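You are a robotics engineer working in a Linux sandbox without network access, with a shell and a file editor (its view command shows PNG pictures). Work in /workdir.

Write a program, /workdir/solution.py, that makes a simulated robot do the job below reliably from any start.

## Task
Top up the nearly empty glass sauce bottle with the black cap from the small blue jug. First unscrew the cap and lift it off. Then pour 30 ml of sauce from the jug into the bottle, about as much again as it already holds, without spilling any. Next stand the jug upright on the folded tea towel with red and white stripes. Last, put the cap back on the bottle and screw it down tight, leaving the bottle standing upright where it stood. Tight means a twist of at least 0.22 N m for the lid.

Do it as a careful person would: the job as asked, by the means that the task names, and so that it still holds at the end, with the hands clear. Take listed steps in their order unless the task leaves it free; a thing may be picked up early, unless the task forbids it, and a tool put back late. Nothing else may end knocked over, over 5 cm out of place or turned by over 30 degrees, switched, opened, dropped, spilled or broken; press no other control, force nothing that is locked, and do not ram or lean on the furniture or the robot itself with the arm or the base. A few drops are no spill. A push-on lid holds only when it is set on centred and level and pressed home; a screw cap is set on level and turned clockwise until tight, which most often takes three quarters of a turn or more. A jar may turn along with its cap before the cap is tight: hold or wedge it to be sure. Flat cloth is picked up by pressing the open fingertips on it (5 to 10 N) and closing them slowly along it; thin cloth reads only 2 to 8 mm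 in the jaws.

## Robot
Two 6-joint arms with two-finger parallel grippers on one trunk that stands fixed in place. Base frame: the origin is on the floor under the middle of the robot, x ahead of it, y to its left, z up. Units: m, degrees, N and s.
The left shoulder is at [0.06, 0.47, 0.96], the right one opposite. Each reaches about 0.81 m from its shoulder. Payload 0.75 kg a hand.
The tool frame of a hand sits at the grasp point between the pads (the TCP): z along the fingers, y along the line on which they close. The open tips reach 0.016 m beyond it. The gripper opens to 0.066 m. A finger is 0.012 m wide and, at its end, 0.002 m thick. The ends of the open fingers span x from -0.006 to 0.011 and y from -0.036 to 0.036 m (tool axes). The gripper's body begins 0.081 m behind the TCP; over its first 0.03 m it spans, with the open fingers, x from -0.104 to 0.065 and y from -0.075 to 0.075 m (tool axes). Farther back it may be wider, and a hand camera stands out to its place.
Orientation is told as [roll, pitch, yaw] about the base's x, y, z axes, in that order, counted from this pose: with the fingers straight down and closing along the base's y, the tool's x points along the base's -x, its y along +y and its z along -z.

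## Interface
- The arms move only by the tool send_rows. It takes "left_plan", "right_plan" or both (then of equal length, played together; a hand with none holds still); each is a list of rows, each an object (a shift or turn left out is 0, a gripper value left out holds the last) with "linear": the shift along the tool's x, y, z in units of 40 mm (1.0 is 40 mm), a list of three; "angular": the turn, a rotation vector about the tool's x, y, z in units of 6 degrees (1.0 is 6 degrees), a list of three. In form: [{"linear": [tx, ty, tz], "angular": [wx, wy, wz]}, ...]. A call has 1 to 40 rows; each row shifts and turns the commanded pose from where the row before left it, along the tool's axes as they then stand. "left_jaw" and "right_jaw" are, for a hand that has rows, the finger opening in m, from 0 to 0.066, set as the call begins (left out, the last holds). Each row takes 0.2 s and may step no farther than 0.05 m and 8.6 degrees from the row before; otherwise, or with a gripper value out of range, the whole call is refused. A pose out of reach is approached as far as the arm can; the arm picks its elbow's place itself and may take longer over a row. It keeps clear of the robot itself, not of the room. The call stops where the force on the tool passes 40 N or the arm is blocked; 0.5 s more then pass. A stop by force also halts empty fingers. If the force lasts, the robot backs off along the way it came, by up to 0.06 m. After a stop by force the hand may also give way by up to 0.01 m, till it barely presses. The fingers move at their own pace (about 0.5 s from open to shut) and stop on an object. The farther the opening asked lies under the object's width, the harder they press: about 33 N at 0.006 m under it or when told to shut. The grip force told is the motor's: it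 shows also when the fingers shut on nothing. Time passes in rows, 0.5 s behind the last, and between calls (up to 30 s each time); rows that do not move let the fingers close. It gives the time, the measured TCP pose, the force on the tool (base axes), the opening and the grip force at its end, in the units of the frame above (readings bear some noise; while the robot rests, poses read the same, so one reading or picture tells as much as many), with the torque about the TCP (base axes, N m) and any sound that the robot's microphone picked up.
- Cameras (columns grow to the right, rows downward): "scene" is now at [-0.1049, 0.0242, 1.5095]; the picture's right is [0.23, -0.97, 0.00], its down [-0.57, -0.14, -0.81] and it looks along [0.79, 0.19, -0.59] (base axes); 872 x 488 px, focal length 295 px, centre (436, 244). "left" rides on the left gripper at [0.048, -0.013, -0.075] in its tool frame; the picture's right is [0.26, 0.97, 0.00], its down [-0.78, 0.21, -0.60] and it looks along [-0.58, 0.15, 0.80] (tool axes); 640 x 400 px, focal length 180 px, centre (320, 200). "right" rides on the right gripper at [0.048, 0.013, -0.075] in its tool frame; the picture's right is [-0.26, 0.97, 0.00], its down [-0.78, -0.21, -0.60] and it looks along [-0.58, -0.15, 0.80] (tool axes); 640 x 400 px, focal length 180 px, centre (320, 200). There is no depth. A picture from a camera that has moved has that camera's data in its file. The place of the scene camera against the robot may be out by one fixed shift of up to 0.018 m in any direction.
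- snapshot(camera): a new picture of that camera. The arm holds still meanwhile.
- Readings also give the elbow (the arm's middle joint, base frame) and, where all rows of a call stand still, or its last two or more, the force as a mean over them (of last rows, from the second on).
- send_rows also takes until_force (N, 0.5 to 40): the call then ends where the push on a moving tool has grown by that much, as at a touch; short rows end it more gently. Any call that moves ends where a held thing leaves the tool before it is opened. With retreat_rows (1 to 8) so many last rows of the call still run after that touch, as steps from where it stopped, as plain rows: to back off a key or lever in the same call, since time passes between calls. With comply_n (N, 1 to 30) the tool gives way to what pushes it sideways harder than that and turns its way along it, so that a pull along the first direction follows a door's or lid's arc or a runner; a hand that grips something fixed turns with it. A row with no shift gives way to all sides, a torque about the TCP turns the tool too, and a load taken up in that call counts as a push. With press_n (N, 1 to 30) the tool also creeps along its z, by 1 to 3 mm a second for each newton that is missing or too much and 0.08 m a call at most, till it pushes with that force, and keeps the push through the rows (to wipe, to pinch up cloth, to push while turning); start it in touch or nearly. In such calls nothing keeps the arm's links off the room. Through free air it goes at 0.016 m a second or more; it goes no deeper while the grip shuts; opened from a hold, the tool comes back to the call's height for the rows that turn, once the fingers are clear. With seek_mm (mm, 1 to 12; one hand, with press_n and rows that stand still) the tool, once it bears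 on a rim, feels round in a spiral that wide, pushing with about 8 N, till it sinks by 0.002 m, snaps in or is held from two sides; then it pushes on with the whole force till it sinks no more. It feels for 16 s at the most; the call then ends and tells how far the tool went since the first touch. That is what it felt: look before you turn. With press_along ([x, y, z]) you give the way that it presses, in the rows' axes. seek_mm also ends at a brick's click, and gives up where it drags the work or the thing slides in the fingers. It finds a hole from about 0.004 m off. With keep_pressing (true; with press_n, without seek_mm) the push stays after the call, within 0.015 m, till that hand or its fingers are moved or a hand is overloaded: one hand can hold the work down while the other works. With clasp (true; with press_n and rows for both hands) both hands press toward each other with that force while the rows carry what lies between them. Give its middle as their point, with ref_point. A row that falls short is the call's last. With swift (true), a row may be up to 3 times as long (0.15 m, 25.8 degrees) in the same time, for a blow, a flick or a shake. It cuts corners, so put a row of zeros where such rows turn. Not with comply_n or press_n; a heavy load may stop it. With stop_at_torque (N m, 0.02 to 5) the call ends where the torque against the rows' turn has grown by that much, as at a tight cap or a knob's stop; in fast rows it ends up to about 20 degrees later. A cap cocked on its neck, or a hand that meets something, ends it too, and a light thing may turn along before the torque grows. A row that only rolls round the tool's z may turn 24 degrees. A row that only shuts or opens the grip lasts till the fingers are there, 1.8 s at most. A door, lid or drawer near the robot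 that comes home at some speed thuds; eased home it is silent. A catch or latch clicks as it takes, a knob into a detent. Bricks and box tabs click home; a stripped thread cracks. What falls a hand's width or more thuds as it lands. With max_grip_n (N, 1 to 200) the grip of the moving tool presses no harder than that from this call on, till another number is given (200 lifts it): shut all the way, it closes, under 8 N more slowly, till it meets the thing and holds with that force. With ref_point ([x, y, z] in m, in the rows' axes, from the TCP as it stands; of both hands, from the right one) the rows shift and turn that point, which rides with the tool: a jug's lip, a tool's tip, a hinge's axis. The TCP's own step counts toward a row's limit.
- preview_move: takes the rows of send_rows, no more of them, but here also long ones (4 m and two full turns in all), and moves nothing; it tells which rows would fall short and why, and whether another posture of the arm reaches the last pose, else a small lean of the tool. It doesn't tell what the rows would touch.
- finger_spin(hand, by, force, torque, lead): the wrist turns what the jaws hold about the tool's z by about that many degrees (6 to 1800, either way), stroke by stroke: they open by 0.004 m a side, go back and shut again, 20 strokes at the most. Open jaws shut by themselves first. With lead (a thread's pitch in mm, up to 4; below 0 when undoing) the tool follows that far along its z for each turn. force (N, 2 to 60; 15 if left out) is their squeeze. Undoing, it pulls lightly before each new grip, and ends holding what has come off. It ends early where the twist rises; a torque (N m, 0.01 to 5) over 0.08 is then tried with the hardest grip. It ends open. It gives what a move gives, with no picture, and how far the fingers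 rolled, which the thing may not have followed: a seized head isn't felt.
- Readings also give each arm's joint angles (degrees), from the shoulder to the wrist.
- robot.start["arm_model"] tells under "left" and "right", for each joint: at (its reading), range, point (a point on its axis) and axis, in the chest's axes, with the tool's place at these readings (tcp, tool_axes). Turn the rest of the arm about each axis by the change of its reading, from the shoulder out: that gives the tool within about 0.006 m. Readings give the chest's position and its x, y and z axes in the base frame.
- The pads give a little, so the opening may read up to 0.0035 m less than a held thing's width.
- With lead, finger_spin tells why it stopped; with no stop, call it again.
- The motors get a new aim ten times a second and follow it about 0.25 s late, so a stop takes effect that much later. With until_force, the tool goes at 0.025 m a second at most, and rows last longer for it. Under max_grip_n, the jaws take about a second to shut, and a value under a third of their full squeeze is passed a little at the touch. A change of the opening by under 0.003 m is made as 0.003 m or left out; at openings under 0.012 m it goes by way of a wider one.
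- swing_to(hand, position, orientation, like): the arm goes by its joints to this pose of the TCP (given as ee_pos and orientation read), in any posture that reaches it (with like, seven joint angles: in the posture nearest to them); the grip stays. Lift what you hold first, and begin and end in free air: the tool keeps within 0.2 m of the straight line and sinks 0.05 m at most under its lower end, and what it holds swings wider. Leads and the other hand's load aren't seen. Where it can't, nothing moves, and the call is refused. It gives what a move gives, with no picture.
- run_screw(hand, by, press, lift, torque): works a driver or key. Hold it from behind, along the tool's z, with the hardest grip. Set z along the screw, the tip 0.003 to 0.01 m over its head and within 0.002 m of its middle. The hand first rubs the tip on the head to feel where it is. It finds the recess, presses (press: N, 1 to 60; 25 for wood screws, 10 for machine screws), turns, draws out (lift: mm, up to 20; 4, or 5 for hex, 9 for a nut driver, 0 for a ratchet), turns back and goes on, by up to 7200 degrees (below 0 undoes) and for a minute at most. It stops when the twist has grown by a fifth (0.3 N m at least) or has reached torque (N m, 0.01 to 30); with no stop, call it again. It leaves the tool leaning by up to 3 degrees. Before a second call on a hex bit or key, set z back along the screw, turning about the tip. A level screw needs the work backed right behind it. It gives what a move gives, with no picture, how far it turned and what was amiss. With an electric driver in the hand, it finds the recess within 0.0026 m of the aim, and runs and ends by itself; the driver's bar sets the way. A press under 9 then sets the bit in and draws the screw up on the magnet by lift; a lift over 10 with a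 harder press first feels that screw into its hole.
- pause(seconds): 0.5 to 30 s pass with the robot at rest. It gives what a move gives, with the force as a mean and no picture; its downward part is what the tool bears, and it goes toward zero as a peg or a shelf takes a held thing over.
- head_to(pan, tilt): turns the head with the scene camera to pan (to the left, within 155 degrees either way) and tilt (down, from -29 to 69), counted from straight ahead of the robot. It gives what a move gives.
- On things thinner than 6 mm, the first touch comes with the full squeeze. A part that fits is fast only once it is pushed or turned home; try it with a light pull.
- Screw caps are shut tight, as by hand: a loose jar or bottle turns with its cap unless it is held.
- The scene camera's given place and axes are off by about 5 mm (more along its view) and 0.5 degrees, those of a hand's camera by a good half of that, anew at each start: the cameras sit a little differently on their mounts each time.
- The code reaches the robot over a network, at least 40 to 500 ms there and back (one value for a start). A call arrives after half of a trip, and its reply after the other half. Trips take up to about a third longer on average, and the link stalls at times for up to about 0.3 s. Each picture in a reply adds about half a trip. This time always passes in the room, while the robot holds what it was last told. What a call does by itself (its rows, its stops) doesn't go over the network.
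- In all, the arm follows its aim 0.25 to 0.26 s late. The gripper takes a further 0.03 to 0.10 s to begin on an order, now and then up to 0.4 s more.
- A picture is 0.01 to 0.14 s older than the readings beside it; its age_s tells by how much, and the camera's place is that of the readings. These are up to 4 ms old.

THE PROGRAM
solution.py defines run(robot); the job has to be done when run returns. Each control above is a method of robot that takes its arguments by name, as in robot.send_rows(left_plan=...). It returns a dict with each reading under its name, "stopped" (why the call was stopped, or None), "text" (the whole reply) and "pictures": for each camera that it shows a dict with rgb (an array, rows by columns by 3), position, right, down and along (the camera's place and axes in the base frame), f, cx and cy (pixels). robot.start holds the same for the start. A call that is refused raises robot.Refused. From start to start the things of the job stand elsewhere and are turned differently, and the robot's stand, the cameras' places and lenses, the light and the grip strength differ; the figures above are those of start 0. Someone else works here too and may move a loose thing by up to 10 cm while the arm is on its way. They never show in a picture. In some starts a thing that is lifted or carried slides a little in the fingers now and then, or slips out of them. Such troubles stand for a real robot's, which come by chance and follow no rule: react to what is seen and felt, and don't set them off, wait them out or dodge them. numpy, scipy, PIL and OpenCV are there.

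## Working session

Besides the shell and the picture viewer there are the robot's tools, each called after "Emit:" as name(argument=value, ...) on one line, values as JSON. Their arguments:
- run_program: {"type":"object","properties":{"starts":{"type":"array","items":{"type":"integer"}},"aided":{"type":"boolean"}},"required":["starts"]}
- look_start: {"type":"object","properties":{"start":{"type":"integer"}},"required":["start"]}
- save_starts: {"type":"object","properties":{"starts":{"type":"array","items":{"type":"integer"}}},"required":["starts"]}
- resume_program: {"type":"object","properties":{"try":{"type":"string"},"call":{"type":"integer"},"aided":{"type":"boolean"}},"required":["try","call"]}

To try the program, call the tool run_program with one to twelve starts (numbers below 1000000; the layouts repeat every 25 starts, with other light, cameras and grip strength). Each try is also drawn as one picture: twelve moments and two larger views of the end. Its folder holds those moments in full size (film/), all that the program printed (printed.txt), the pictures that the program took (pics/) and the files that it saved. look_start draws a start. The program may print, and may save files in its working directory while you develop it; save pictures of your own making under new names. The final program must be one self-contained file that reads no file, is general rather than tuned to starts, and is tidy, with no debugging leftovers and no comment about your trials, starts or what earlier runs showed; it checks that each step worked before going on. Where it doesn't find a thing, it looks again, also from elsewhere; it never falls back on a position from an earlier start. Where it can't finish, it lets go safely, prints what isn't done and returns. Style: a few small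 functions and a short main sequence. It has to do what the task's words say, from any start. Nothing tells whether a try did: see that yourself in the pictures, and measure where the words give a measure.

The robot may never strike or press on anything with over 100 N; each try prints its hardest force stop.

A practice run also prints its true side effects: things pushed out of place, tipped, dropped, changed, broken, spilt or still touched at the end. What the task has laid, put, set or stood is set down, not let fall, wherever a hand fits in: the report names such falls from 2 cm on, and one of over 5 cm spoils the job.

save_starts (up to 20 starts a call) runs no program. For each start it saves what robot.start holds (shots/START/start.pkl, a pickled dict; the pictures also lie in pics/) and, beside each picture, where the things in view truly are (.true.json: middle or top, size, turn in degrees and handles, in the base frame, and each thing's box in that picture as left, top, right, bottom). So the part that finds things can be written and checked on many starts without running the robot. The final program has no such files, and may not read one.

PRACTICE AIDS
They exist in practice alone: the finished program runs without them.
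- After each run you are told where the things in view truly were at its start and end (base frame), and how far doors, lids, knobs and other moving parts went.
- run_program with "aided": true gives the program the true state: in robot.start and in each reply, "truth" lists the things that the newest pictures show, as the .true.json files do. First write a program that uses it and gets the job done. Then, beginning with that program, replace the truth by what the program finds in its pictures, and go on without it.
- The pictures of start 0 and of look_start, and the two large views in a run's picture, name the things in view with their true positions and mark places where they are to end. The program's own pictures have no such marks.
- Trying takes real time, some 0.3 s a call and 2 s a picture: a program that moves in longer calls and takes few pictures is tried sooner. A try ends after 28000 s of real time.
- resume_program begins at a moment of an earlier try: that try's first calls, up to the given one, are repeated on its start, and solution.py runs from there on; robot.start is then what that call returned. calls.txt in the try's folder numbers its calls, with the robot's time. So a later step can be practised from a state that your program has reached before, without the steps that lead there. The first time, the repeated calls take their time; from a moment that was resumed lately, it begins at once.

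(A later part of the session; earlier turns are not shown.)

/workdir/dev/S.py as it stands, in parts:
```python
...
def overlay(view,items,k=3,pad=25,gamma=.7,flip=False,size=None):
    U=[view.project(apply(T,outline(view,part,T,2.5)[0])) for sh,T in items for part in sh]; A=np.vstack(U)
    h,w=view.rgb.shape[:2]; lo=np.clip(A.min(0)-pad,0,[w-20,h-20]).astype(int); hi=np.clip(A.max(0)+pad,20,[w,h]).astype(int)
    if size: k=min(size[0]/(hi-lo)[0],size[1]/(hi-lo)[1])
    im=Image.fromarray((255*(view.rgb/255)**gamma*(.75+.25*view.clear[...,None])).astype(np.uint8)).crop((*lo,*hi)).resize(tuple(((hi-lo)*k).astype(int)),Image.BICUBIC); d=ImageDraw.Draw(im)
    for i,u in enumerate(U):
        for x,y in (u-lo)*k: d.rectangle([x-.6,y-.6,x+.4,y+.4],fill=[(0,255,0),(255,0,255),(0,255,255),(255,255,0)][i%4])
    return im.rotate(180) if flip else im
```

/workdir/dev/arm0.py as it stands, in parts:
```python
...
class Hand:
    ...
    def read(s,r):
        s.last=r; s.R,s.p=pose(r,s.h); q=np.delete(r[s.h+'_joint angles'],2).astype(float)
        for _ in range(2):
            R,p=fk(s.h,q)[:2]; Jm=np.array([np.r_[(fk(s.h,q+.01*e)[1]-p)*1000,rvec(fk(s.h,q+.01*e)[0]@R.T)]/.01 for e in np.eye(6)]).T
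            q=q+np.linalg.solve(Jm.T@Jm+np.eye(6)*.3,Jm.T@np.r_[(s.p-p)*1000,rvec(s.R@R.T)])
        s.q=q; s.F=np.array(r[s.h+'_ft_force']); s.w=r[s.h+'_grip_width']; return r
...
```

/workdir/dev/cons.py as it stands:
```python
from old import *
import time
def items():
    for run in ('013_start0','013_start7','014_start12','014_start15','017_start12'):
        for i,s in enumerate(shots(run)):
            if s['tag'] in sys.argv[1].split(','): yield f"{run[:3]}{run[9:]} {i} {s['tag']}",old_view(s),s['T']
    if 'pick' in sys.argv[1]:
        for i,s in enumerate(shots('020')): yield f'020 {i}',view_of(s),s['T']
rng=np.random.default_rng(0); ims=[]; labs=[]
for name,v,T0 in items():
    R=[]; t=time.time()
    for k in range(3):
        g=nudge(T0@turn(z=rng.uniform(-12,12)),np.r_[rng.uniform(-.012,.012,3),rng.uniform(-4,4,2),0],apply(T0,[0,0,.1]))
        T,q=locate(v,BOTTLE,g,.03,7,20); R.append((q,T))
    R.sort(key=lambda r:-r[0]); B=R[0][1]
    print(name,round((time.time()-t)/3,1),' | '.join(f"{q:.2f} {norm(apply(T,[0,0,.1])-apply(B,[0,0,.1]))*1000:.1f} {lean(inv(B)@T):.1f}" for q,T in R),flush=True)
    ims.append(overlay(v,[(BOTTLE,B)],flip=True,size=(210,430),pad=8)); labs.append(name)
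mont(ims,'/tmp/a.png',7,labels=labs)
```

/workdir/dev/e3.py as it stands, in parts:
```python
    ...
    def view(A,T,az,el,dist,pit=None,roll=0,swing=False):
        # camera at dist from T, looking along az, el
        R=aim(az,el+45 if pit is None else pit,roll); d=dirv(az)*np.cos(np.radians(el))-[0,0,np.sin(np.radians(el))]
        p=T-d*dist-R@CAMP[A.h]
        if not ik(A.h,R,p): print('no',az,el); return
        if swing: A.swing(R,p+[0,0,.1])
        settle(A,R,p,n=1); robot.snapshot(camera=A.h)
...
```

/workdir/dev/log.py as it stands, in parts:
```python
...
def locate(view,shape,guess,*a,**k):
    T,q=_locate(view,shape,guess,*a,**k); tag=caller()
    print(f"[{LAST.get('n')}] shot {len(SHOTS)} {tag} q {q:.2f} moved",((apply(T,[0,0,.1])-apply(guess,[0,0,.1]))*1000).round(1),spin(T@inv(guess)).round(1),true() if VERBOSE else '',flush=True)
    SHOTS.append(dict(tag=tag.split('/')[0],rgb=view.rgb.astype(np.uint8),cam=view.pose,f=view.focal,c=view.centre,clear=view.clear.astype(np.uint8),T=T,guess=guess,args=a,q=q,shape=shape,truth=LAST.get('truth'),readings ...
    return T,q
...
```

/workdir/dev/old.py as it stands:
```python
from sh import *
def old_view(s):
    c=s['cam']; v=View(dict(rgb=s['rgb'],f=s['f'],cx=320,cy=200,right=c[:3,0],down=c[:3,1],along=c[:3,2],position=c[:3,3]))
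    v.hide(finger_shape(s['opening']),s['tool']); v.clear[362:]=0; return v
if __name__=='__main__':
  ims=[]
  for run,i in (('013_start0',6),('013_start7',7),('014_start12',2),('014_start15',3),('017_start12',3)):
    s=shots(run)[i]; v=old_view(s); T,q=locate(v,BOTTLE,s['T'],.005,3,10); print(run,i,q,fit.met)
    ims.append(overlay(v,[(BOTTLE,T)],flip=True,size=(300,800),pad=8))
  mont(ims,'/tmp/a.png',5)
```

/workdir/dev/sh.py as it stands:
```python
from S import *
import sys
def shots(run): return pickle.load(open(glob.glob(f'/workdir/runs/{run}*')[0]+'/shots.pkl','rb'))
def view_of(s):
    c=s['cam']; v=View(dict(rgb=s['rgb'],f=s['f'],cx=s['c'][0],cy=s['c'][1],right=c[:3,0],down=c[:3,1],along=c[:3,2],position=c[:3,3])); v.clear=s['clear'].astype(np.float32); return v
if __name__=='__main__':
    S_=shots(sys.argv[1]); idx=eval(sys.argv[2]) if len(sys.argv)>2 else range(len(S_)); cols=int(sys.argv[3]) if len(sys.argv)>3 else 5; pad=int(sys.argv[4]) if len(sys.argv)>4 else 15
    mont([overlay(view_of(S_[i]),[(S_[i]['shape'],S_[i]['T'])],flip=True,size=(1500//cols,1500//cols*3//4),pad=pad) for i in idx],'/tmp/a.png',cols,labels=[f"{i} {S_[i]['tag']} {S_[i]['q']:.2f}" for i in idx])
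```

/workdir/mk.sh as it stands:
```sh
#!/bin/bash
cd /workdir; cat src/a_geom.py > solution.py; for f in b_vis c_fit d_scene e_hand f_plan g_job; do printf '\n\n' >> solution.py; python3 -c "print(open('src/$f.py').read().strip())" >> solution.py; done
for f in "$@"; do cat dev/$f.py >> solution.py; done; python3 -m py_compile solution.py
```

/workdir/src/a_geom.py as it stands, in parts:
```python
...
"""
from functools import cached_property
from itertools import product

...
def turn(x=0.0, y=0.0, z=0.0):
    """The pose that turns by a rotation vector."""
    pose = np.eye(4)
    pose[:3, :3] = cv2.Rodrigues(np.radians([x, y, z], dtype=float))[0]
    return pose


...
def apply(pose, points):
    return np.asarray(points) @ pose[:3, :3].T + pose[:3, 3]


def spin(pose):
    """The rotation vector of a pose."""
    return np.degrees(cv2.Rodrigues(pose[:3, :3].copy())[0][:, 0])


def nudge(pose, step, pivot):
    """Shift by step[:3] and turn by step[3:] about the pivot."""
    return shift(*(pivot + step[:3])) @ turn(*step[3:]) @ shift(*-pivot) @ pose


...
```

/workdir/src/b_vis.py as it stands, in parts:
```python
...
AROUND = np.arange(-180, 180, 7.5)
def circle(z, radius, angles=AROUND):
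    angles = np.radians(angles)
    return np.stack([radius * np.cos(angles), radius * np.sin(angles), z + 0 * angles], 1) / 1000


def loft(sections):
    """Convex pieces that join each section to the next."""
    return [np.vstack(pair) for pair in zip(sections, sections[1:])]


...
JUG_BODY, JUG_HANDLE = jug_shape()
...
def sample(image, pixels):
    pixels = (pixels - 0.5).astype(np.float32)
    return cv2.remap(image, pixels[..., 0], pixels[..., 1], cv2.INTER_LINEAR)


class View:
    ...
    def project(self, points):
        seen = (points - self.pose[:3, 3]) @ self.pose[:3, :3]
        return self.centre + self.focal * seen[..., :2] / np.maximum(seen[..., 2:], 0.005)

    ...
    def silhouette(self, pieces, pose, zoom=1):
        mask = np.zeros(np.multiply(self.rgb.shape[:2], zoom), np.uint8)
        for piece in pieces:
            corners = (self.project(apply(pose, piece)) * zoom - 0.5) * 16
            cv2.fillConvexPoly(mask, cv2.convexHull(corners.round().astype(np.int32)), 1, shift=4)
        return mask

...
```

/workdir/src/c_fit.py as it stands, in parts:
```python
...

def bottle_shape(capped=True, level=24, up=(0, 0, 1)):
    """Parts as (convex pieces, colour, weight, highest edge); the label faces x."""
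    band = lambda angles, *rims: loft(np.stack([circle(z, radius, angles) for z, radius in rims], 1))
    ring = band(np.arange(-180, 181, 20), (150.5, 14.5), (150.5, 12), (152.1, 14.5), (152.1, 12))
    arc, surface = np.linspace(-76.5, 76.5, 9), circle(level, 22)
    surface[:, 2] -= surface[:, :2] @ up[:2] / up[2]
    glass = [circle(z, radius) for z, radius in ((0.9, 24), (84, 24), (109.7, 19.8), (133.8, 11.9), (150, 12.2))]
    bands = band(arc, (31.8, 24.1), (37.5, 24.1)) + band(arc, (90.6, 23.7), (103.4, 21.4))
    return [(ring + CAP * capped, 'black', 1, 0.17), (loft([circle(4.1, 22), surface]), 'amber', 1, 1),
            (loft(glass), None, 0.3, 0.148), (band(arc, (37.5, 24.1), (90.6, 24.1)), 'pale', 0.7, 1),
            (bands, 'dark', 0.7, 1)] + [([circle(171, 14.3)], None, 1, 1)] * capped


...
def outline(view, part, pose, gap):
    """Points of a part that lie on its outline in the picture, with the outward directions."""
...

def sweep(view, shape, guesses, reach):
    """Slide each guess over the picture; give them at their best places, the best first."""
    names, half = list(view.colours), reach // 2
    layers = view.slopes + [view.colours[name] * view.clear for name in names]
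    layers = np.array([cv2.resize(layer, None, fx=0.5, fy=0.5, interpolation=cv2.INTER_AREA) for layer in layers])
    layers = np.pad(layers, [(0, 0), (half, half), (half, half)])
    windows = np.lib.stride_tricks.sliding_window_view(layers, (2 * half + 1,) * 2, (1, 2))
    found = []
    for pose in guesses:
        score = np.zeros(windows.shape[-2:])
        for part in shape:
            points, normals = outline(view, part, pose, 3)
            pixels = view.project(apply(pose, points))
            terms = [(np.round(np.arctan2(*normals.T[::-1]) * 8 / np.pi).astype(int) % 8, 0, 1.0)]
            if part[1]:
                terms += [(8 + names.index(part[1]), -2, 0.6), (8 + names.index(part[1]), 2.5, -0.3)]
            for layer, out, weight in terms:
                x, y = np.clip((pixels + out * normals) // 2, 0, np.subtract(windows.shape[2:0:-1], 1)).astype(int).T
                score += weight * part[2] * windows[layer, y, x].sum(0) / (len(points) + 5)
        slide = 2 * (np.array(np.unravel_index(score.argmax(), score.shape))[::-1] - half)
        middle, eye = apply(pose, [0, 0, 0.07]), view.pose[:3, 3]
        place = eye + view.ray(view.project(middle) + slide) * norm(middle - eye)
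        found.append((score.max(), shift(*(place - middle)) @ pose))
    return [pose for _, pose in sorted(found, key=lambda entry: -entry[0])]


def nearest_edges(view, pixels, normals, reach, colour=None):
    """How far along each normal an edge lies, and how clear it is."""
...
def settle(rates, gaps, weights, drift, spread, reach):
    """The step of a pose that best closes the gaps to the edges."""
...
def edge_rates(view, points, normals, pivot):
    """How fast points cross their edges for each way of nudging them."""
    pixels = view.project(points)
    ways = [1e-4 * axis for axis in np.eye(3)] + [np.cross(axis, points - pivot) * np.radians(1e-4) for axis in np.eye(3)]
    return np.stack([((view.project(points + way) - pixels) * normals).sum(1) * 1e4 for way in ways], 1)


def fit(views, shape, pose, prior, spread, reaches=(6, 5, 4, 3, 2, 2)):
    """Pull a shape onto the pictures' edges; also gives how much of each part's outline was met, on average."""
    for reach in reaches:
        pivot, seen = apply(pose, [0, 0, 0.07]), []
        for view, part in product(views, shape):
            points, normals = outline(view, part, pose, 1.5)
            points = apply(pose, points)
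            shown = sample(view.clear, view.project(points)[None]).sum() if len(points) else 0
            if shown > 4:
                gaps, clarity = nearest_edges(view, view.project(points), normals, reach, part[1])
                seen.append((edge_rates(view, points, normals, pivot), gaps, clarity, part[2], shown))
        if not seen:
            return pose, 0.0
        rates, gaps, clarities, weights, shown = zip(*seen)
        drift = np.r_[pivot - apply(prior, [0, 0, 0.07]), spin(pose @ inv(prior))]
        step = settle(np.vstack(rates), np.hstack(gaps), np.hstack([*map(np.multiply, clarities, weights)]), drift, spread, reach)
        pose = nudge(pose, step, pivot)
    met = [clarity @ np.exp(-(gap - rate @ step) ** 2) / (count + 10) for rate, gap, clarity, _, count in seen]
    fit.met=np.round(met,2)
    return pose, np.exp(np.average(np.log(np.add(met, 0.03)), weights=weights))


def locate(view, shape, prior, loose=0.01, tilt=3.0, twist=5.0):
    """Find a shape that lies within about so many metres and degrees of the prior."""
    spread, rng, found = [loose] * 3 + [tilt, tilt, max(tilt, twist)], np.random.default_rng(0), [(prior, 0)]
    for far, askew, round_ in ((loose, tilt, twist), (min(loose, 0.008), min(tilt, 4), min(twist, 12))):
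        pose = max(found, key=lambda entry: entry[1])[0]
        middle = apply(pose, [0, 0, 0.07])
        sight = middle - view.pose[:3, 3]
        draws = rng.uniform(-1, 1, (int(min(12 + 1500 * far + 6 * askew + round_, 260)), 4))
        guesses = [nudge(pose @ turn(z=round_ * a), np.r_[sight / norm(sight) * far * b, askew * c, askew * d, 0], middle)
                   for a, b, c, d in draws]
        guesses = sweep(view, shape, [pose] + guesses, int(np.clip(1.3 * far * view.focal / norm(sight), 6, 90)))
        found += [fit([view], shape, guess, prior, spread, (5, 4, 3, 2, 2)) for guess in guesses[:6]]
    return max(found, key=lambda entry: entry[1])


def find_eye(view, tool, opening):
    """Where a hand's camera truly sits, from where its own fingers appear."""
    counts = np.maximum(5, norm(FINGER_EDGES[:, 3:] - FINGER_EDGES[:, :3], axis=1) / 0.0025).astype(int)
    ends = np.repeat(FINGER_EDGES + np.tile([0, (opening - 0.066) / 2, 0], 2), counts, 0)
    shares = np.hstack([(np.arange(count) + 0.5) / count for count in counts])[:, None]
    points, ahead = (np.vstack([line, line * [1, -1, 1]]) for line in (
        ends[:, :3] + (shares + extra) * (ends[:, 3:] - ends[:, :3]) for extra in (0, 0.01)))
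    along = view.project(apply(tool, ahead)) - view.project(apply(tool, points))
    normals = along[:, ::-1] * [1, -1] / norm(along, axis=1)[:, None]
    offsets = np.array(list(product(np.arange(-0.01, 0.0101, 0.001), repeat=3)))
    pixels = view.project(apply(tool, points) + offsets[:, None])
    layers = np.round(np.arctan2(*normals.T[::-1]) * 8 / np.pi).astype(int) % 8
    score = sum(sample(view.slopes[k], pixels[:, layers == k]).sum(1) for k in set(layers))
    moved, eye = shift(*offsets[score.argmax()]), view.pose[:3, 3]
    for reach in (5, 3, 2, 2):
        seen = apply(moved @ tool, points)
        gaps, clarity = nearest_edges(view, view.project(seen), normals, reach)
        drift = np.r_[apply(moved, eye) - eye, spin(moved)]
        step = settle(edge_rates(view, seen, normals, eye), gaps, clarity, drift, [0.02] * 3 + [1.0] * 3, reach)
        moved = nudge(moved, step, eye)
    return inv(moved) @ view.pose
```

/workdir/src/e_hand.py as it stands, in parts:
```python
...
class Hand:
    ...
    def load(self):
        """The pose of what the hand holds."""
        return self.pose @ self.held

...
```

View /tmp/a.png

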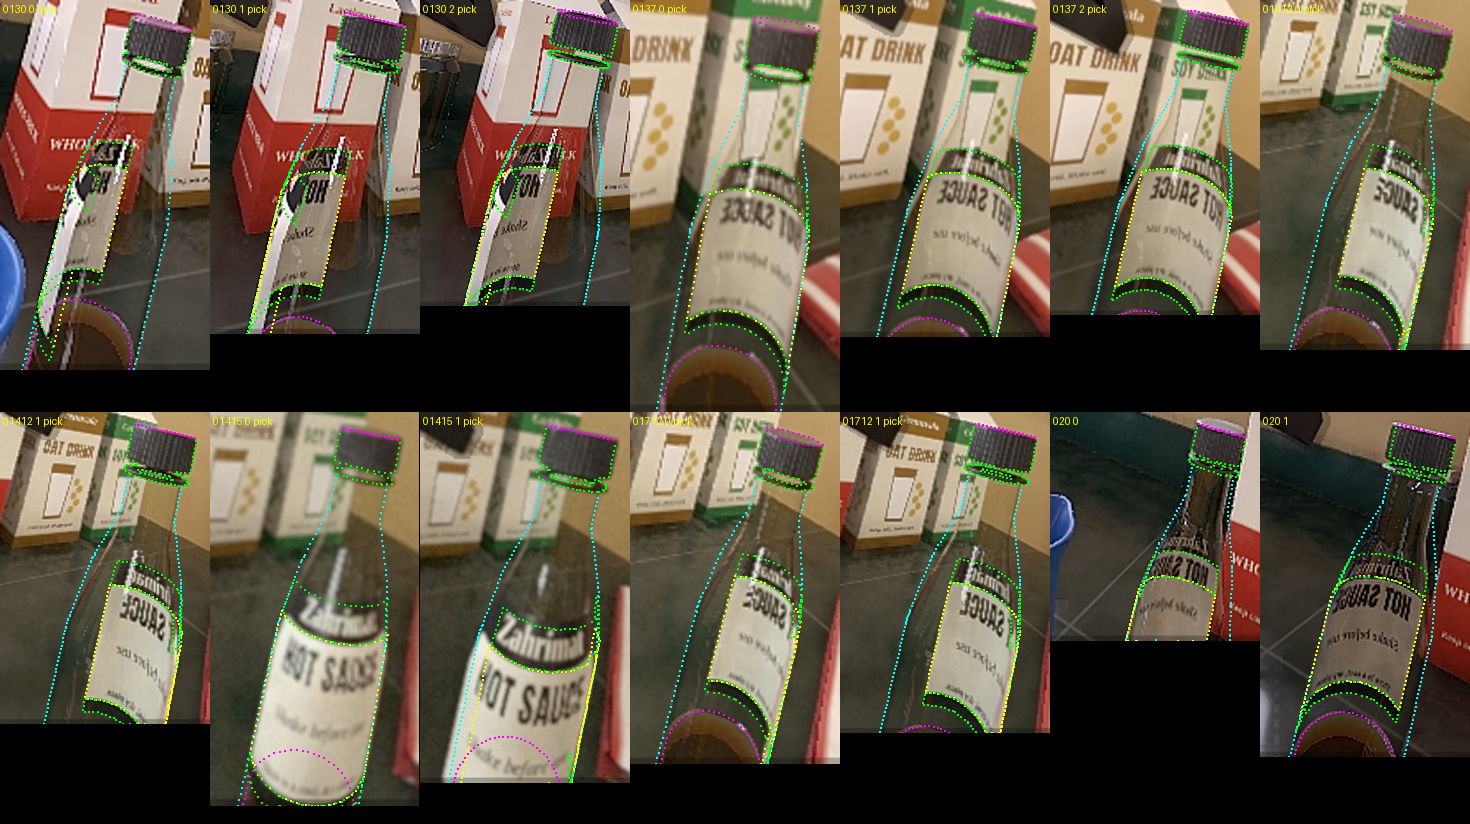

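```bash
cd /workdir; python3 - <<'EOF'
p='src/c_fit.py'; s=open(p).read()
a=s.index("def bottle_shape"); b=s.index("def sweep")
s=s[:a]+'''Part = namedtuple('Part', 'pieces colour weight hides', defaults=[False])


def bottle_shape(level=24, up=(0, 0, 1), capped=True):
    """The bottle's parts, the foremost first; it stands on the origin with its label toward x."""
    band = lambda angles, *rims: loft(np.stack([circle(z, radius, angles) for z, radius in rims], 1))
    ring = band(np.arange(-180, 181, 20), (150.5, 14.5), (150.5, 12), (152.1, 14.5), (152.1, 12))
    arc, surface = np.linspace(-76.5, 76.5, 9), circle(level, 22)
    surface[:, 2] -= surface[:, :2] @ up[:2] / up[2]
    glass = ((0.9, 24), (84, 24), (109.7, 19.5), (133.8, 11.9), (168, 12))
    return [Part([circle(171, 14.4)], None, 0.7, True)] * capped + [
        Part(ring + CAP * capped, 'black', 1, True),
        Part(band(arc, (37.5, 24.1), (90.6, 24.1)), 'pale', 0.8, True),
        Part(band(arc, (31.8, 24.1), (37.5, 24.1)) + band(arc, (90.6, 23.7), (103.4, 21.4)), 'dark', 0.7, True),
        Part(loft([circle(4.1, 22), surface]), 'amber', 0.8),
        Part(loft([circle(*rim) for rim in glass]), None, 0.3)]


CAP = loft([circle(155.8, 14.6), circle(171, 14.5)])
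JUG = [Part(JUG_BODY + JUG_HANDLE, 'blue', 1), Part([JUG_BODY[-1][len(AROUND):]], None, 0.4), Part(JUG_HANDLE[2:-2], None, 0.3)]
BOTTLE = bottle_shape()


def outlines(view, shape, pose, gap):
    """For each part, the points that lie on its visible outline and the outward directions there."""
    cover = view.silhouette([], pose, 2)
    for part in shape:
        points, normals = [], []
        for piece in part.pieces:
            pixels = view.project(apply(pose, piece))
            hull = cv2.convexHull(pixels.astype(np.float32), returnPoints=False)[:, 0]
            following = np.r_[hull[1:], hull[0]]
            sides = pixels[following] - pixels[hull]
            lengths = norm(sides, axis=1) + 1e-9
            ends = np.cumsum(lengths)
            at = np.arange(min(gap, ends[-1]) / 2, min(ends[-1], 2000), gap)
            k = np.searchsorted(ends, at)
            back = ((ends[k] - at) / lengths[k])[:, None]
            points.append(piece[hull[k]] * back + piece[following[k]] * (1 - back))
            normals.append(sides[k, ::-1] * [1, -1] / lengths[k, None])
        points, normals = apply(pose, np.vstack(points)), np.vstack(normals)
        pixels, own = 2 * view.project(points)[None], view.silhouette(part.pieces, pose, 2)
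        keep = (sample(own, pixels + 1.6 * normals) + sample(cover, pixels - 2 * normals))[0] == 0
        if part.hides:
            cover |= own
        yield part, points[keep], normals[keep]


'''+s[b:]
s=s.replace('''        for part in shape:
            points, normals = outline(view, part, pose, 3)
            pixels = view.project(apply(pose, points))
''','''        for part, points, normals in outlines(view, shape, pose, 3):
            pixels = view.project(points)
''').replace('''            if part[1]:
                terms += [(8 + names.index(part[1]), -2, 0.6), (8 + names.index(part[1]), 2.5, -0.3)]''','''            if part.colour:
                terms += [(8 + names.index(part.colour), -2, 0.6), (8 + names.index(part.colour), 2.5, -0.3)]''').replace("weight * part[2] * windows[layer, y, x].sum(0) / (len(points) + 5)","weight * part.weight * windows[layer, y, x].sum(0) / (len(points) + 10)")
a=s.index("def fit("); b=s.index("def locate")
s=s[:a]+'''def fit(view, shape, pose, prior, spread, reaches=(5, 4, 3, 2, 2)):
    """Pull a shape onto the picture's edges; also gives how much of its outlines was met, 0.15 by chance."""
    for reach in reaches:
        pivot, seen = apply(pose, [0, 0, 0.07]), []
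        for part, points, normals in outlines(view, shape, pose, 1.5):
            if len(points):
                pixels = view.project(points)
                seen.append((edge_rates(view, points, normals, pivot), *nearest_edges(view, pixels, normals, reach, part.colour),
                             part.weight, sample(view.clear, pixels[None]).sum()))
        if not seen:
            return pose, 0.0
        rates, gaps, clarities, weights, _ = zip(*seen)
        drift = np.r_[pivot - apply(prior, [0, 0, 0.07]), spin(pose @ inv(prior))]
        step = settle(np.vstack(rates), np.hstack(gaps), np.hstack([*map(np.multiply, clarities, weights)]), drift, spread, reach)
        pose = nudge(pose, step, pivot)
    met = [(clarity @ np.exp(-(gap - rate @ step) ** 2) + 2.4) / (shown + 20) for rate, gap, clarity, _, shown in seen]
    fit.met=np.round(met,2)
    return pose, np.exp(np.average(np.log(np.add(met, 0.03)), weights=weights))


'''+s[b:]
s=s.replace("fit([view], shape, guess, prior, spread, (5, 4, 3, 2, 2))","fit(view, shape, guess, prior, spread)")
open(p,'w').write(s)
p='src/a_geom.py'; s=open(p).read()
s=s.replace("from functools import","from collections import namedtuple\nfrom functools import"); open(p,'w').write(s)
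p='src/d_scene.py'; s=open(p).read()
s=s.replace("fit([view],","fit(view,"); open(p,'w').write(s)
p='dev/S.py'; s=open(p).read()
s=s.replace("U=[view.project(apply(T,outline(view,part,T,2.5)[0])) for sh,T in items for part in sh]","U=[view.project(P) for sh,T in items for _,P,_ in outlines(view,[Part(*p) for p in sh],T,2.5)]"); open(p,'w').write(s)
p='dev/log.py'; s=open(p).read()
s=s.replace("shape=shape,truth","shape=[tuple(p) for p in shape],truth"); open(p,'w').write(s)
p='dev/cons.py'; s=open(p).read()
s=s.replace("locate(v,BOTTLE,","locate(v,SH,").replace("[(BOTTLE,B)]","[(SH,B)]").replace("rng=np","SH=eval(sys.argv[2]); rng=np"); open(p,'w').write(s)
EOF
cd dev; python3 cons.py pick BOTTLE & python3 -c "
import sys,subprocess
s=open('cons.py').read().replace('/tmp/a.png','/tmp/b.png'); sys.argv=['x','take,held,tilted','BOTTLE[2:]']; exec(s)" > /tmp/o2; wait; cat /tmp/o2
```

```text
0130 0 pick 1.8 0.46 0.0 0.0 | 0.46 0.2 0.1 | 0.45 0.7 0.3
0130 1 pick 2.0 0.40 0.0 0.0 | 0.40 0.1 0.1 | 0.40 0.1 0.0
0130 2 pick 2.1 0.42 0.0 0.0 | 0.42 0.1 0.0 | 0.42 0.0 0.0
0137 0 pick 2.4 0.47 0.0 0.0 | 0.47 1.8 0.6 | 0.46 1.3 0.4
0137 1 pick 3.2 0.46 0.0 0.0 | 0.46 0.2 0.1 | 0.46 0.2 0.1
0137 2 pick 2.2 0.42 0.0 0.0 | 0.41 0.7 0.4 | 0.41 0.9 0.5
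01412 0 pick 1.9 0.44 0.0 0.0 | 0.44 0.2 0.1 | 0.44 0.6 0.2
01412 1 pick 2.3 0.41 0.0 0.0 | 0.41 0.1 0.1 | 0.41 0.2 0.1
01415 0 pick 2.2 0.32 0.0 0.0 | 0.32 0.3 0.2 | 0.30 0.5 0.1
01415 1 pick 2.1 0.31 0.0 0.0 | 0.30 0.3 0.5 | 0.24 14.0 7.9
01712 0 pick 1.9 0.45 0.0 0.0 | 0.45 0.4 0.1 | 0.45 0.6 0.2
01712 1 pick 2.2 0.42 0.0 0.0 | 0.41 0.0 0.0 | 0.24 10.6 4.8
020 0 2.7 0.31 0.0 0.0 | 0.31 1.6 1.3 | 0.28 17.6 8.7
020 1 2.5 0.39 0.0 0.0 | 0.36 5.4 3.0 | 0.36 6.7 3.8
0130 6 take 1.6 0.37 0.0 0.0 | 0.37 0.8 0.1 | 0.36 0.5 0.2
0130 7 take 2.0 0.31 0.0 0.0 | 0.31 0.0 0.1 | 0.31 0.1 0.0
0130 8 take 1.7 0.31 0.0 0.0 | 0.31 1.2 0.2 | 0.31 2.4 0.4
0130 10 held 2.5 0.28 0.0 0.0 | 0.28 0.1 0.1 | 0.22 20.8 2.1
0130 11 tilted 2.5 0.28 0.0 0.0 | 0.25 30.7 2.6 | 0.20 8.4 8.1
0137 6 take 2.0 0.36 0.0 0.0 | 0.31 9.2 5.4 | 0.30 21.0 5.2
0137 7 take 2.7 0.35 0.0 0.0 | 0.32 22.7 6.3 | 0.30 22.2 4.9
0137 8 take 2.5 0.36 0.0 0.0 | 0.35 0.1 0.1 | 0.35 0.1 0.1
0137 10 held 2.4 0.31 0.0 0.0 | 0.30 0.2 0.1 | 0.30 0.1 0.1
0137 11 tilted 2.4 0.33 0.0 0.0 | 0.33 0.2 0.2 | 0.29 0.1 0.6
01412 2 take 1.1 0.42 0.0 0.0 | 0.40 2.8 1.7 | 0.39 2.8 2.0
01412 3 take 1.5 0.40 0.0 0.0 | 0.39 0.3 0.6 | 0.38 1.6 2.1
01412 4 held 3.9 0.35 0.0 0.0 | 0.35 0.9 1.6 | 0.32 0.3 0.5
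01412 5 tilted 4.5 0.33 0.0 0.0 | 0.33 0.1 0.1 | 0.32 0.1 0.1
01415 2 take 1.1 0.35 0.0 0.0 | 0.31 0.8 0.2 | 0.29 16.9 5.0
01415 3 take 1.7 0.26 0.0 0.0 | 0.24 3.5 5.2 | 0.23 4.0 5.7
01415 4 held 2.6 0.25 0.0 0.0 | 0.24 6.4 3.5 | 0.20 19.6 9.2
01415 5 tilted 2.1 0.26 0.0 0.0 | 0.26 1.2 1.6 | 0.21 14.8 2.0
01712 2 take 1.2 0.41 0.0 0.0 | 0.40 1.3 1.8 | 0.40 1.1 1.6
01712 3 take 1.2 0.36 0.0 0.0 | 0.34 0.0 0.1 | 0.33 0.8 1.3
01712 4 held 3.7 0.25 0.0 0.0 | 0.16 31.5 5.1 | 0.16 4.9 1.3
01712 5 tilted 3.4 0.23 0.0 0.0 | 0.17 44.7 4.8 | 0.16 45.6 3.8
```

View /tmp/b.png

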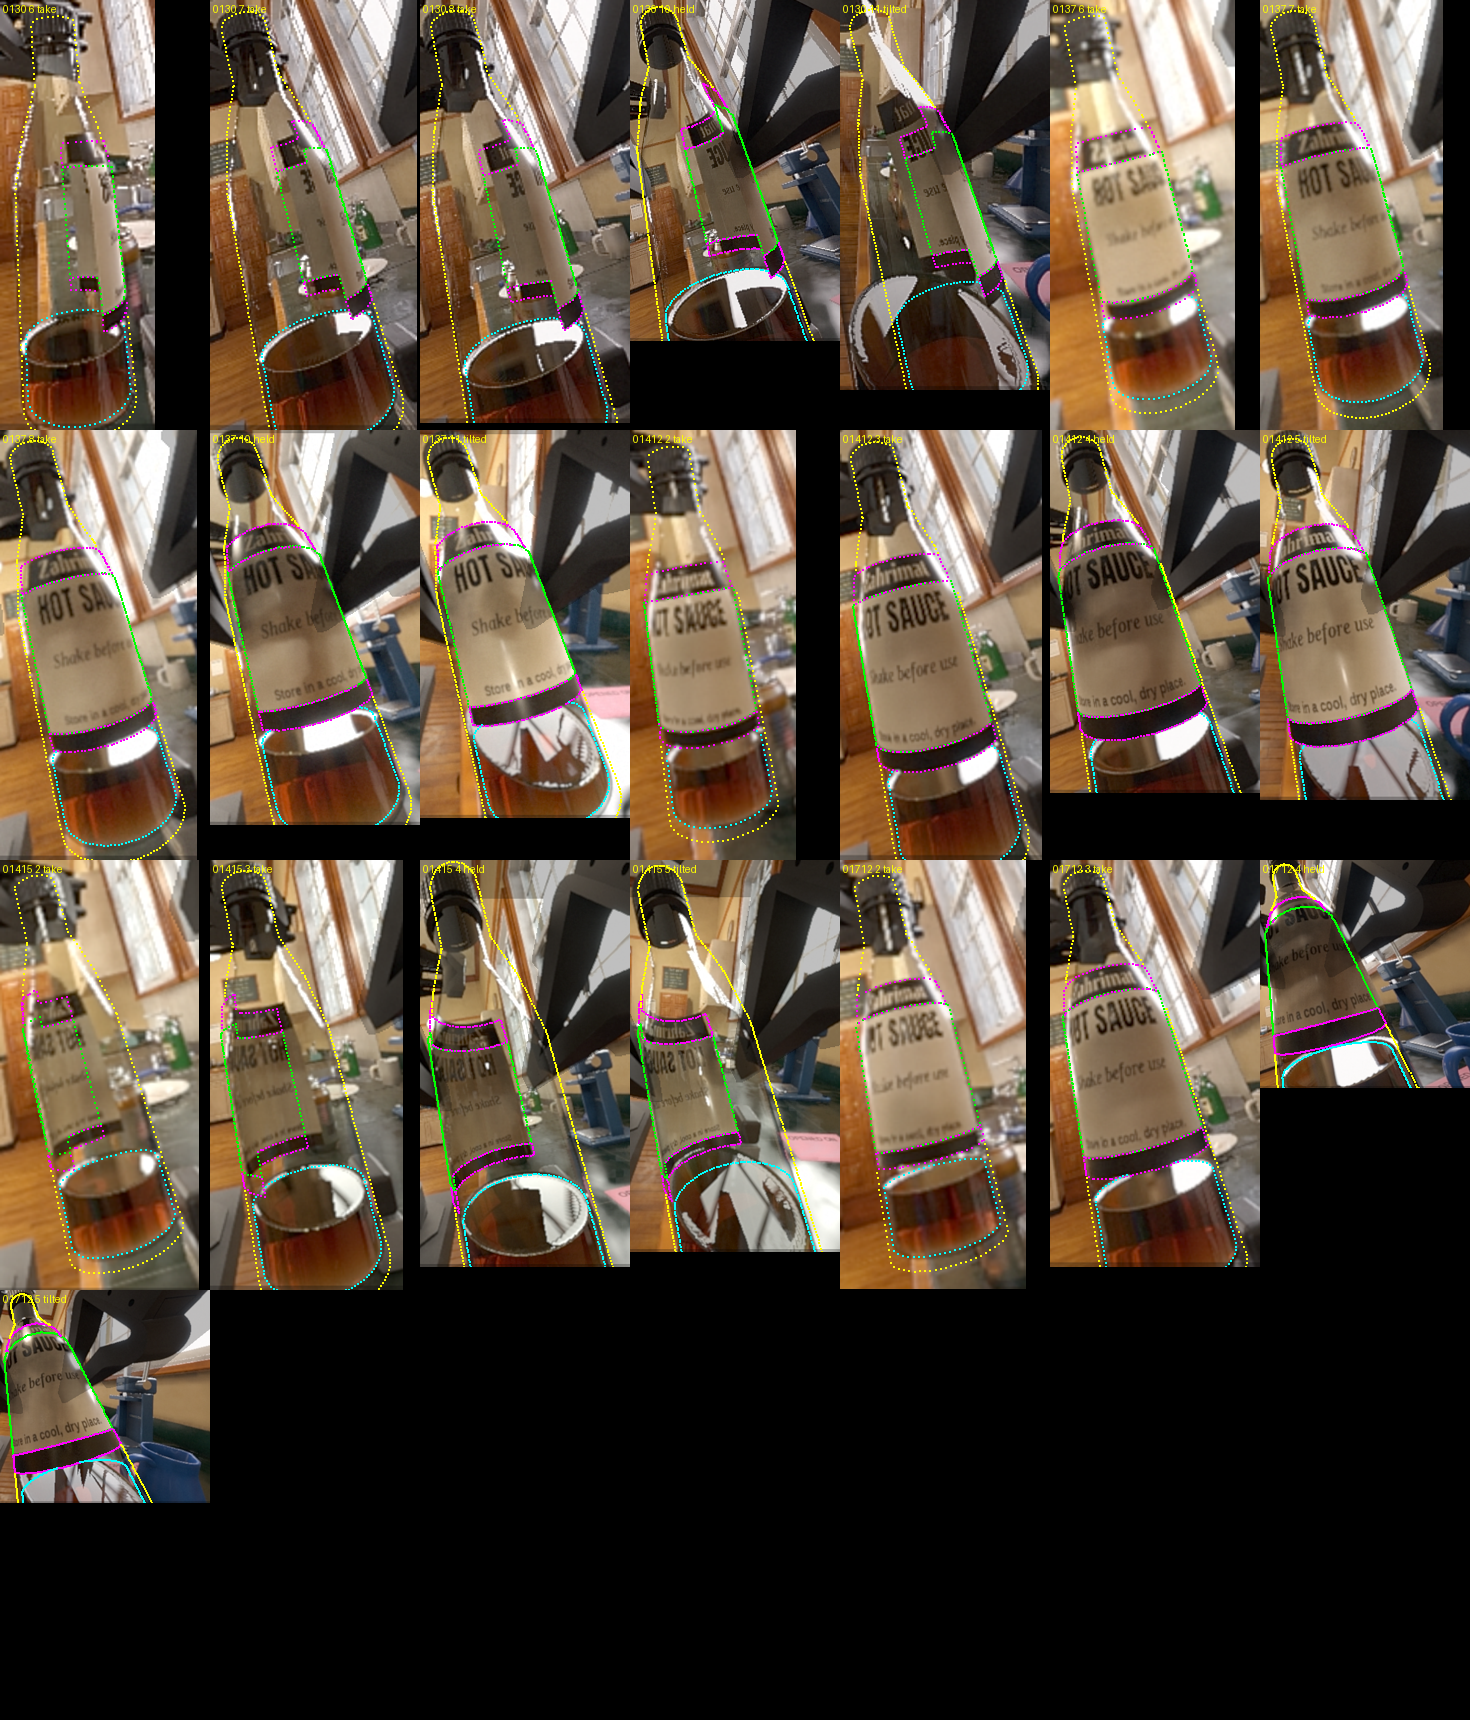

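```bash
cd /workdir/dev; cat > var.py <<'EOF'
from old import *
import time
def items():
    for run in ('013_start0','013_start7','014_start12','014_start15','017_start12'):
        for i,s in enumerate(shots(run)):
            if s['tag']=='pick' and i<2: yield f"{run[:3]}{run[9:]} {i}",old_view(s),s['T'],BOTTLE
            if s['tag']=='take' and i not in(8,): yield f"{run[:3]}{run[9:]} {i}",old_view(s),s['T'],BOTTLE[2:]
    for i,s in enumerate(shots('020')): yield f'020 {i}',view_of(s),s['T'],BOTTLE
def loc(view,shape,prior,loose,tilt,twist,scales,counts,keep,reaches,seeds=3):
    spread, rng, found = [loose] * 3 + [tilt, tilt, max(tilt, twist)], np.random.default_rng(0), [(prior, 0)]
    for sc,n in zip(scales,counts):
        guesses=[]; far=loose*sc
        for k,(a,b,c,d) in enumerate(rng.uniform(-sc,sc,(n,4))):
            pose=found[k%min(seeds,len(found))][0]; middle=apply(pose,[0,0,.07]); sight=middle-view.pose[:3,3]
            guesses.append(nudge(pose@turn(z=twist*a),np.r_[sight/norm(sight)*loose*b,tilt*c,tilt*d,0],middle))
        guesses=sweep(view,shape,guesses,int(np.clip(1.3*far*view.focal/norm(sight),6,90)))
        found=sorted(found+[fit(view,shape,g,prior,spread,reaches) for g in guesses[:keep]],key=lambda e:-e[1])
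    return found[0]
V=eval(sys.argv[1]); out={k:[] for k in V}; tm={k:0 for k in V}; rng=np.random.default_rng(0)
for name,v,T0,SH in items():
    G=[nudge(T0@turn(z=rng.uniform(-12,12)),np.r_[rng.uniform(-.012,.012,3),rng.uniform(-4,4,2),0],apply(T0,[0,0,.1])) for k in range(2)]
    for k,a in V.items():
        t=time.time(); out[k].append([loc(v,SH,g,.03,7,20,*a)[1] for g in G]); tm[k]+=time.time()-t
pickle.dump((out,tm),open(sys.argv[2],'wb'))
EOF
export OMP_NUM_THREADS=1 OPENBLAS_NUM_THREADS=1
python3 var.py "{'a':((1,.5,.25),(120,60,40),6,(5,4,3,2,2)),'b':((1,.5,.25),(120,60,40),6,(3,3,2,2))}" /tmp/v1.pkl & python3 var.py "{'c':((1,.4),(240,60),12,(4,3,2,2)),'d':((1,.5,.25),(120,60,40),6,(8,6,4,3,2,2))}" /tmp/v2.pkl; wait; cat > vr.py <<'EOF'
import pickle,sys,numpy as np
O={};T={}
for f in sys.argv[1:]:
    o,t=pickle.load(open(f,'rb')); O.update(o); T.update(t)
best=np.max([np.max(v,1) for v in O.values()],0)
for k,v in O.items():
    d=best[:,None]-np.array(v); print(k,round(T[k]/d.size,1),'s miss',(d>.02).sum(),(d>.04).sum(),'of',d.size,'mean',d.mean().round(4),np.argwhere(d>.02)[:,0])
EOF
python3 vr.py /tmp/v1.pkl /tmp/v2.pkl
```

```text
a 2.0 s miss 7 1 of 44 mean 0.0107 [ 7 14 16 17 18 20 21]
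b 1.8 s miss 4 2 of 44 mean 0.0103 [ 7 17 18 21]
c 2.4 s miss 3 1 of 44 mean 0.0077 [ 7 17 18]
d 2.2 s miss 9 1 of 44 mean 0.0103 [ 7 10 11 11 14 16 18 21 21]
```

```bash
cd /workdir; python3 - <<'EOF'
p='src/c_fit.py'; s=open(p).read()
a=s.index("def locate("); b=s.index("def find_eye")
s=s[:a]+'''def locate(view, shape, prior, loose, tilt, twist):
    """Find a shape that lies within about so many metres and degrees of the prior."""
    spread, rng, found = [loose] * 3 + [tilt, tilt, max(tilt, twist)], np.random.default_rng(0), [(prior, 0)]
    for scale in (1, 0.4, 0.25)[:2 + (loose > 0.015)]:
        guesses, count = [], int(12 + scale * min(4000 * loose + 10 * tilt + twist, 280))
        for (a, b, c, d), (pose, _) in zip(rng.uniform(-scale, scale, (count, 4)), cycle(found[:3])):
            middle = apply(pose, [0, 0, 0.07])
            sight = middle - view.pose[:3, 3]
            guesses.append(nudge(pose @ turn(z=twist * a), np.r_[sight / norm(sight) * loose * b, tilt * c, tilt * d, 0], middle))
        guesses = sweep(view, shape, guesses, int(np.clip(1.3 * scale * loose * view.focal / norm(sight), 6, 90)))
        found += [fit(view, shape, guess, prior, spread) for guess in guesses[:3 + count // 25]]
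        found.sort(key=lambda entry: -entry[1])
    return found[0]


'''+s[b:]
s=s.replace("reaches=(5, 4, 3, 2, 2)","reaches=(4, 3, 2, 2)")
open(p,'w').write(s)
p='src/a_geom.py'; s=open(p).read()
s=s.replace("import product","import cycle, product\nfrom types import SimpleNamespace"); open(p,'w').write(s)
EOF
cat dev/tscene.py; cd dev; export OMP_NUM_THREADS=1 OPENBLAS_NUM_THREADS=1; time python3 tscene.py 2>&1 | head -5
```

```text
from S import *
import sys,time
for s in eval(sys.argv[1]):
    v=View(load(f'/workdir/shots/{s}/pics/000_scene.png')); t=truth(s); out=[s]; t0=time.time()
    for n,sh in (('jug',JUG),('bottle',BOTTLE)):
        T,q=search(v,sh)
        out+=[n,((T-t[n])[:2,3]*1000).round(),'yaw %4.0f q %.2f'%(wrap(bearing(T[:3,0])-bearing(t[n][:3,0])),q)]
    w=find_towel(v); out+=['towel',((GRID[w].mean(0)-t['towel'][:3,3])[:2]*1000).round(),w.sum(),'%.0fs'%(time.time()-t0)]
    print(*out,flush=True)
Traceback (most recent call last):
  File "/workdir/dev/tscene.py", line 3, in <module>
    for s in eval(sys.argv[1]):
                  ~~~~~~~~^^^
IndexError: list index out of range
real	0m0.347s
user	0m0.291s
sys	0m0.048s
```

```bash
cd /workdir/dev; export OMP_NUM_THREADS=1 OPENBLAS_NUM_THREADS=1; python3 tscene.py "range(0,40,2)" > /tmp/o1 & python3 tscene.py "range(1,40,2)" > /tmp/o2; wait; sort -n /tmp/o1 /tmp/o2 | cut -c1-95
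```

```text
0 jug [-19.  -7.] yaw   -1 q 0.54 bottle [-25.  -3.] yaw   -1 q 0.31 towel [-20.   4.] 1494 8s
1 jug [-15.   1.] yaw    1 q 0.55 bottle [-19.   4.] yaw   -7 q 0.43 towel [-16.   8.] 1492 11s
2 jug [-20.   5.] yaw    0 q 0.56 bottle [-21.   7.] yaw    3 q 0.36 towel [-30.  13.] 1368 8s
3 jug [1. 9.] yaw    3 q 0.54 bottle [ 0. 13.] yaw    2 q 0.32 towel [-0.  8.] 1533 8s
4 jug [-3. -4.] yaw    0 q 0.48 bottle [-7. -6.] yaw   -2 q 0.37 towel [-14.  -5.] 1285 9s
5 jug [-22.  -4.] yaw    2 q 0.51 bottle [-26.  -2.] yaw    9 q 0.40 towel [-26.   1.] 1357 8s
6 jug [-4.  2.] yaw    0 q 0.60 bottle [-9.  1.] yaw   -5 q 0.37 towel [-5. 13.] 1357 9s
7 jug [-3. 15.] yaw   -0 q 0.55 bottle [-6. 14.] yaw   -4 q 0.43 towel [-5. 20.] 1453 10s
8 jug [-15.  12.] yaw    1 q 0.47 bottle [-16.  11.] yaw   -2 q 0.36 towel [-26.  13.] 1438 10s
9 jug [-2.  8.] yaw   -1 q 0.58 bottle [-5.  7.] yaw    5 q 0.38 towel [-8. 14.] 1446 9s
10 jug [-11.  -2.] yaw   -2 q 0.47 bottle [-12.  -4.] yaw    4 q 0.39 towel [-15.   8.] 1430 9s
11 jug [6. 7.] yaw   -0 q 0.54 bottle [2. 8.] yaw   -4 q 0.37 towel [ 2. 11.] 1493 11s
12 jug [-13. -17.] yaw    0 q 0.56 bottle [-15. -14.] yaw    2 q 0.35 towel [-15. -11.] 1450 9s
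13 jug [16.  1.] yaw    1 q 0.55 bottle [13. -2.] yaw    1 q 0.37 towel [7. 4.] 1394 10s
14 jug [-14.  -1.] yaw    0 q 0.56 bottle [-14.  -2.] yaw    6 q 0.34 towel [-21.   3.] 1388 10
15 jug [-11. -10.] yaw    0 q 0.50 bottle [-7. -7.] yaw   -9 q 0.39 towel [-11.  -1.] 1356 8s
16 jug [-19.   3.] yaw    0 q 0.55 bottle [-24.   6.] yaw   -4 q 0.37 towel [-15.  12.] 1450 8s
17 jug [-2. -4.] yaw    1 q 0.58 bottle [ 0. -2.] yaw   -5 q 0.37 towel [1. 9.] 1315 11s
18 jug [-0. -4.] yaw   -2 q 0.51 bottle [-4. -5.] yaw    2 q 0.38 towel [-10.   2.] 1449 8s
19 jug [17.  5.] yaw    2 q 0.52 bottle [14.  3.] yaw  -12 q 0.35 towel [18.  3.] 1564 8s
20 jug [ -8. -15.] yaw   -1 q 0.51 bottle [-12. -15.] yaw    1 q 0.34 towel [-19.  -8.] 1395 9s
21 jug [-15. -11.] yaw    0 q 0.60 bottle [-20. -13.] yaw   -1 q 0.32 towel [-16.  -9.] 1488 8s
22 jug [-3. -5.] yaw    2 q 0.51 bottle [-9. -1.] yaw    2 q 0.36 towel [-13.   7.] 1374 8s
23 jug [-16.  -0.] yaw   -0 q 0.54 bottle [-21.   4.] yaw   -8 q 0.37 towel [-21.  10.] 1462 9s
24 jug [-10.  -6.] yaw    0 q 0.54 bottle [-14.  -4.] yaw   -1 q 0.38 towel [-11.  -1.] 1522 9s
25 jug [-26.  -9.] yaw    1 q 0.57 bottle [-29.  -6.] yaw    5 q 0.37 towel [-22.  -1.] 1439 9s
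26 jug [-11.  -2.] yaw   -1 q 0.58 bottle [-16.  -3.] yaw   -6 q 0.45 towel [-20.   2.] 1498 10
27 jug [-2. -0.] yaw    0 q 0.60 bottle [-1.  2.] yaw    5 q 0.37 towel [-8.  7.] 1389 9s
28 jug [-7. -3.] yaw    1 q 0.54 bottle [-13.  -1.] yaw   -3 q 0.38 towel [-9. -0.] 1519 10s
29 jug [-4. -4.] yaw    1 q 0.50 bottle [-9. -6.] yaw    6 q 0.40 towel [-11.  -9.] 1447 10s
30 jug [  9. -13.] yaw   -0 q 0.50 bottle [  7. -13.] yaw    4 q 0.36 towel [ -4. -13.] 1439 12
31 jug [3. 8.] yaw   -1 q 0.47 bottle [1. 7.] yaw   -2 q 0.33 towel [-1. 14.] 1397 12s
32 jug [-23.   4.] yaw   -0 q 0.59 bottle [-26.   4.] yaw    4 q 0.42 towel [-22.   8.] 1451 13
33 jug [-16. -14.] yaw   -0 q 0.51 bottle [-15. -14.] yaw   -7 q 0.41 towel [-23. -10.] 1387 12
34 jug [-22.  -6.] yaw   -1 q 0.56 bottle [-22.  -4.] yaw    4 q 0.34 towel [-25.   7.] 1397 12
35 jug [-10.   2.] yaw   -2 q 0.49 bottle [-7.  0.] yaw    4 q 0.37 towel [-9. 20.] 1387 12s
36 jug [-6. -6.] yaw   -0 q 0.55 bottle [-10.  -6.] yaw   -5 q 0.38 towel [-11.  -2.] 1472 10s
37 jug [ -5. -16.] yaw   -0 q 0.58 bottle [ -7. -12.] yaw    3 q 0.35 towel [-6. -9.] 1497 12s
38 jug [ -2. -10.] yaw    0 q 0.57 bottle [ -4. -11.] yaw   -1 q 0.32 towel [-10.  -5.] 1385 10
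39 jug [-17.   3.] yaw    0 q 0.55 bottle [-18.   2.] yaw    4 q 0.34 towel [-26.   7.] 1424 11
```

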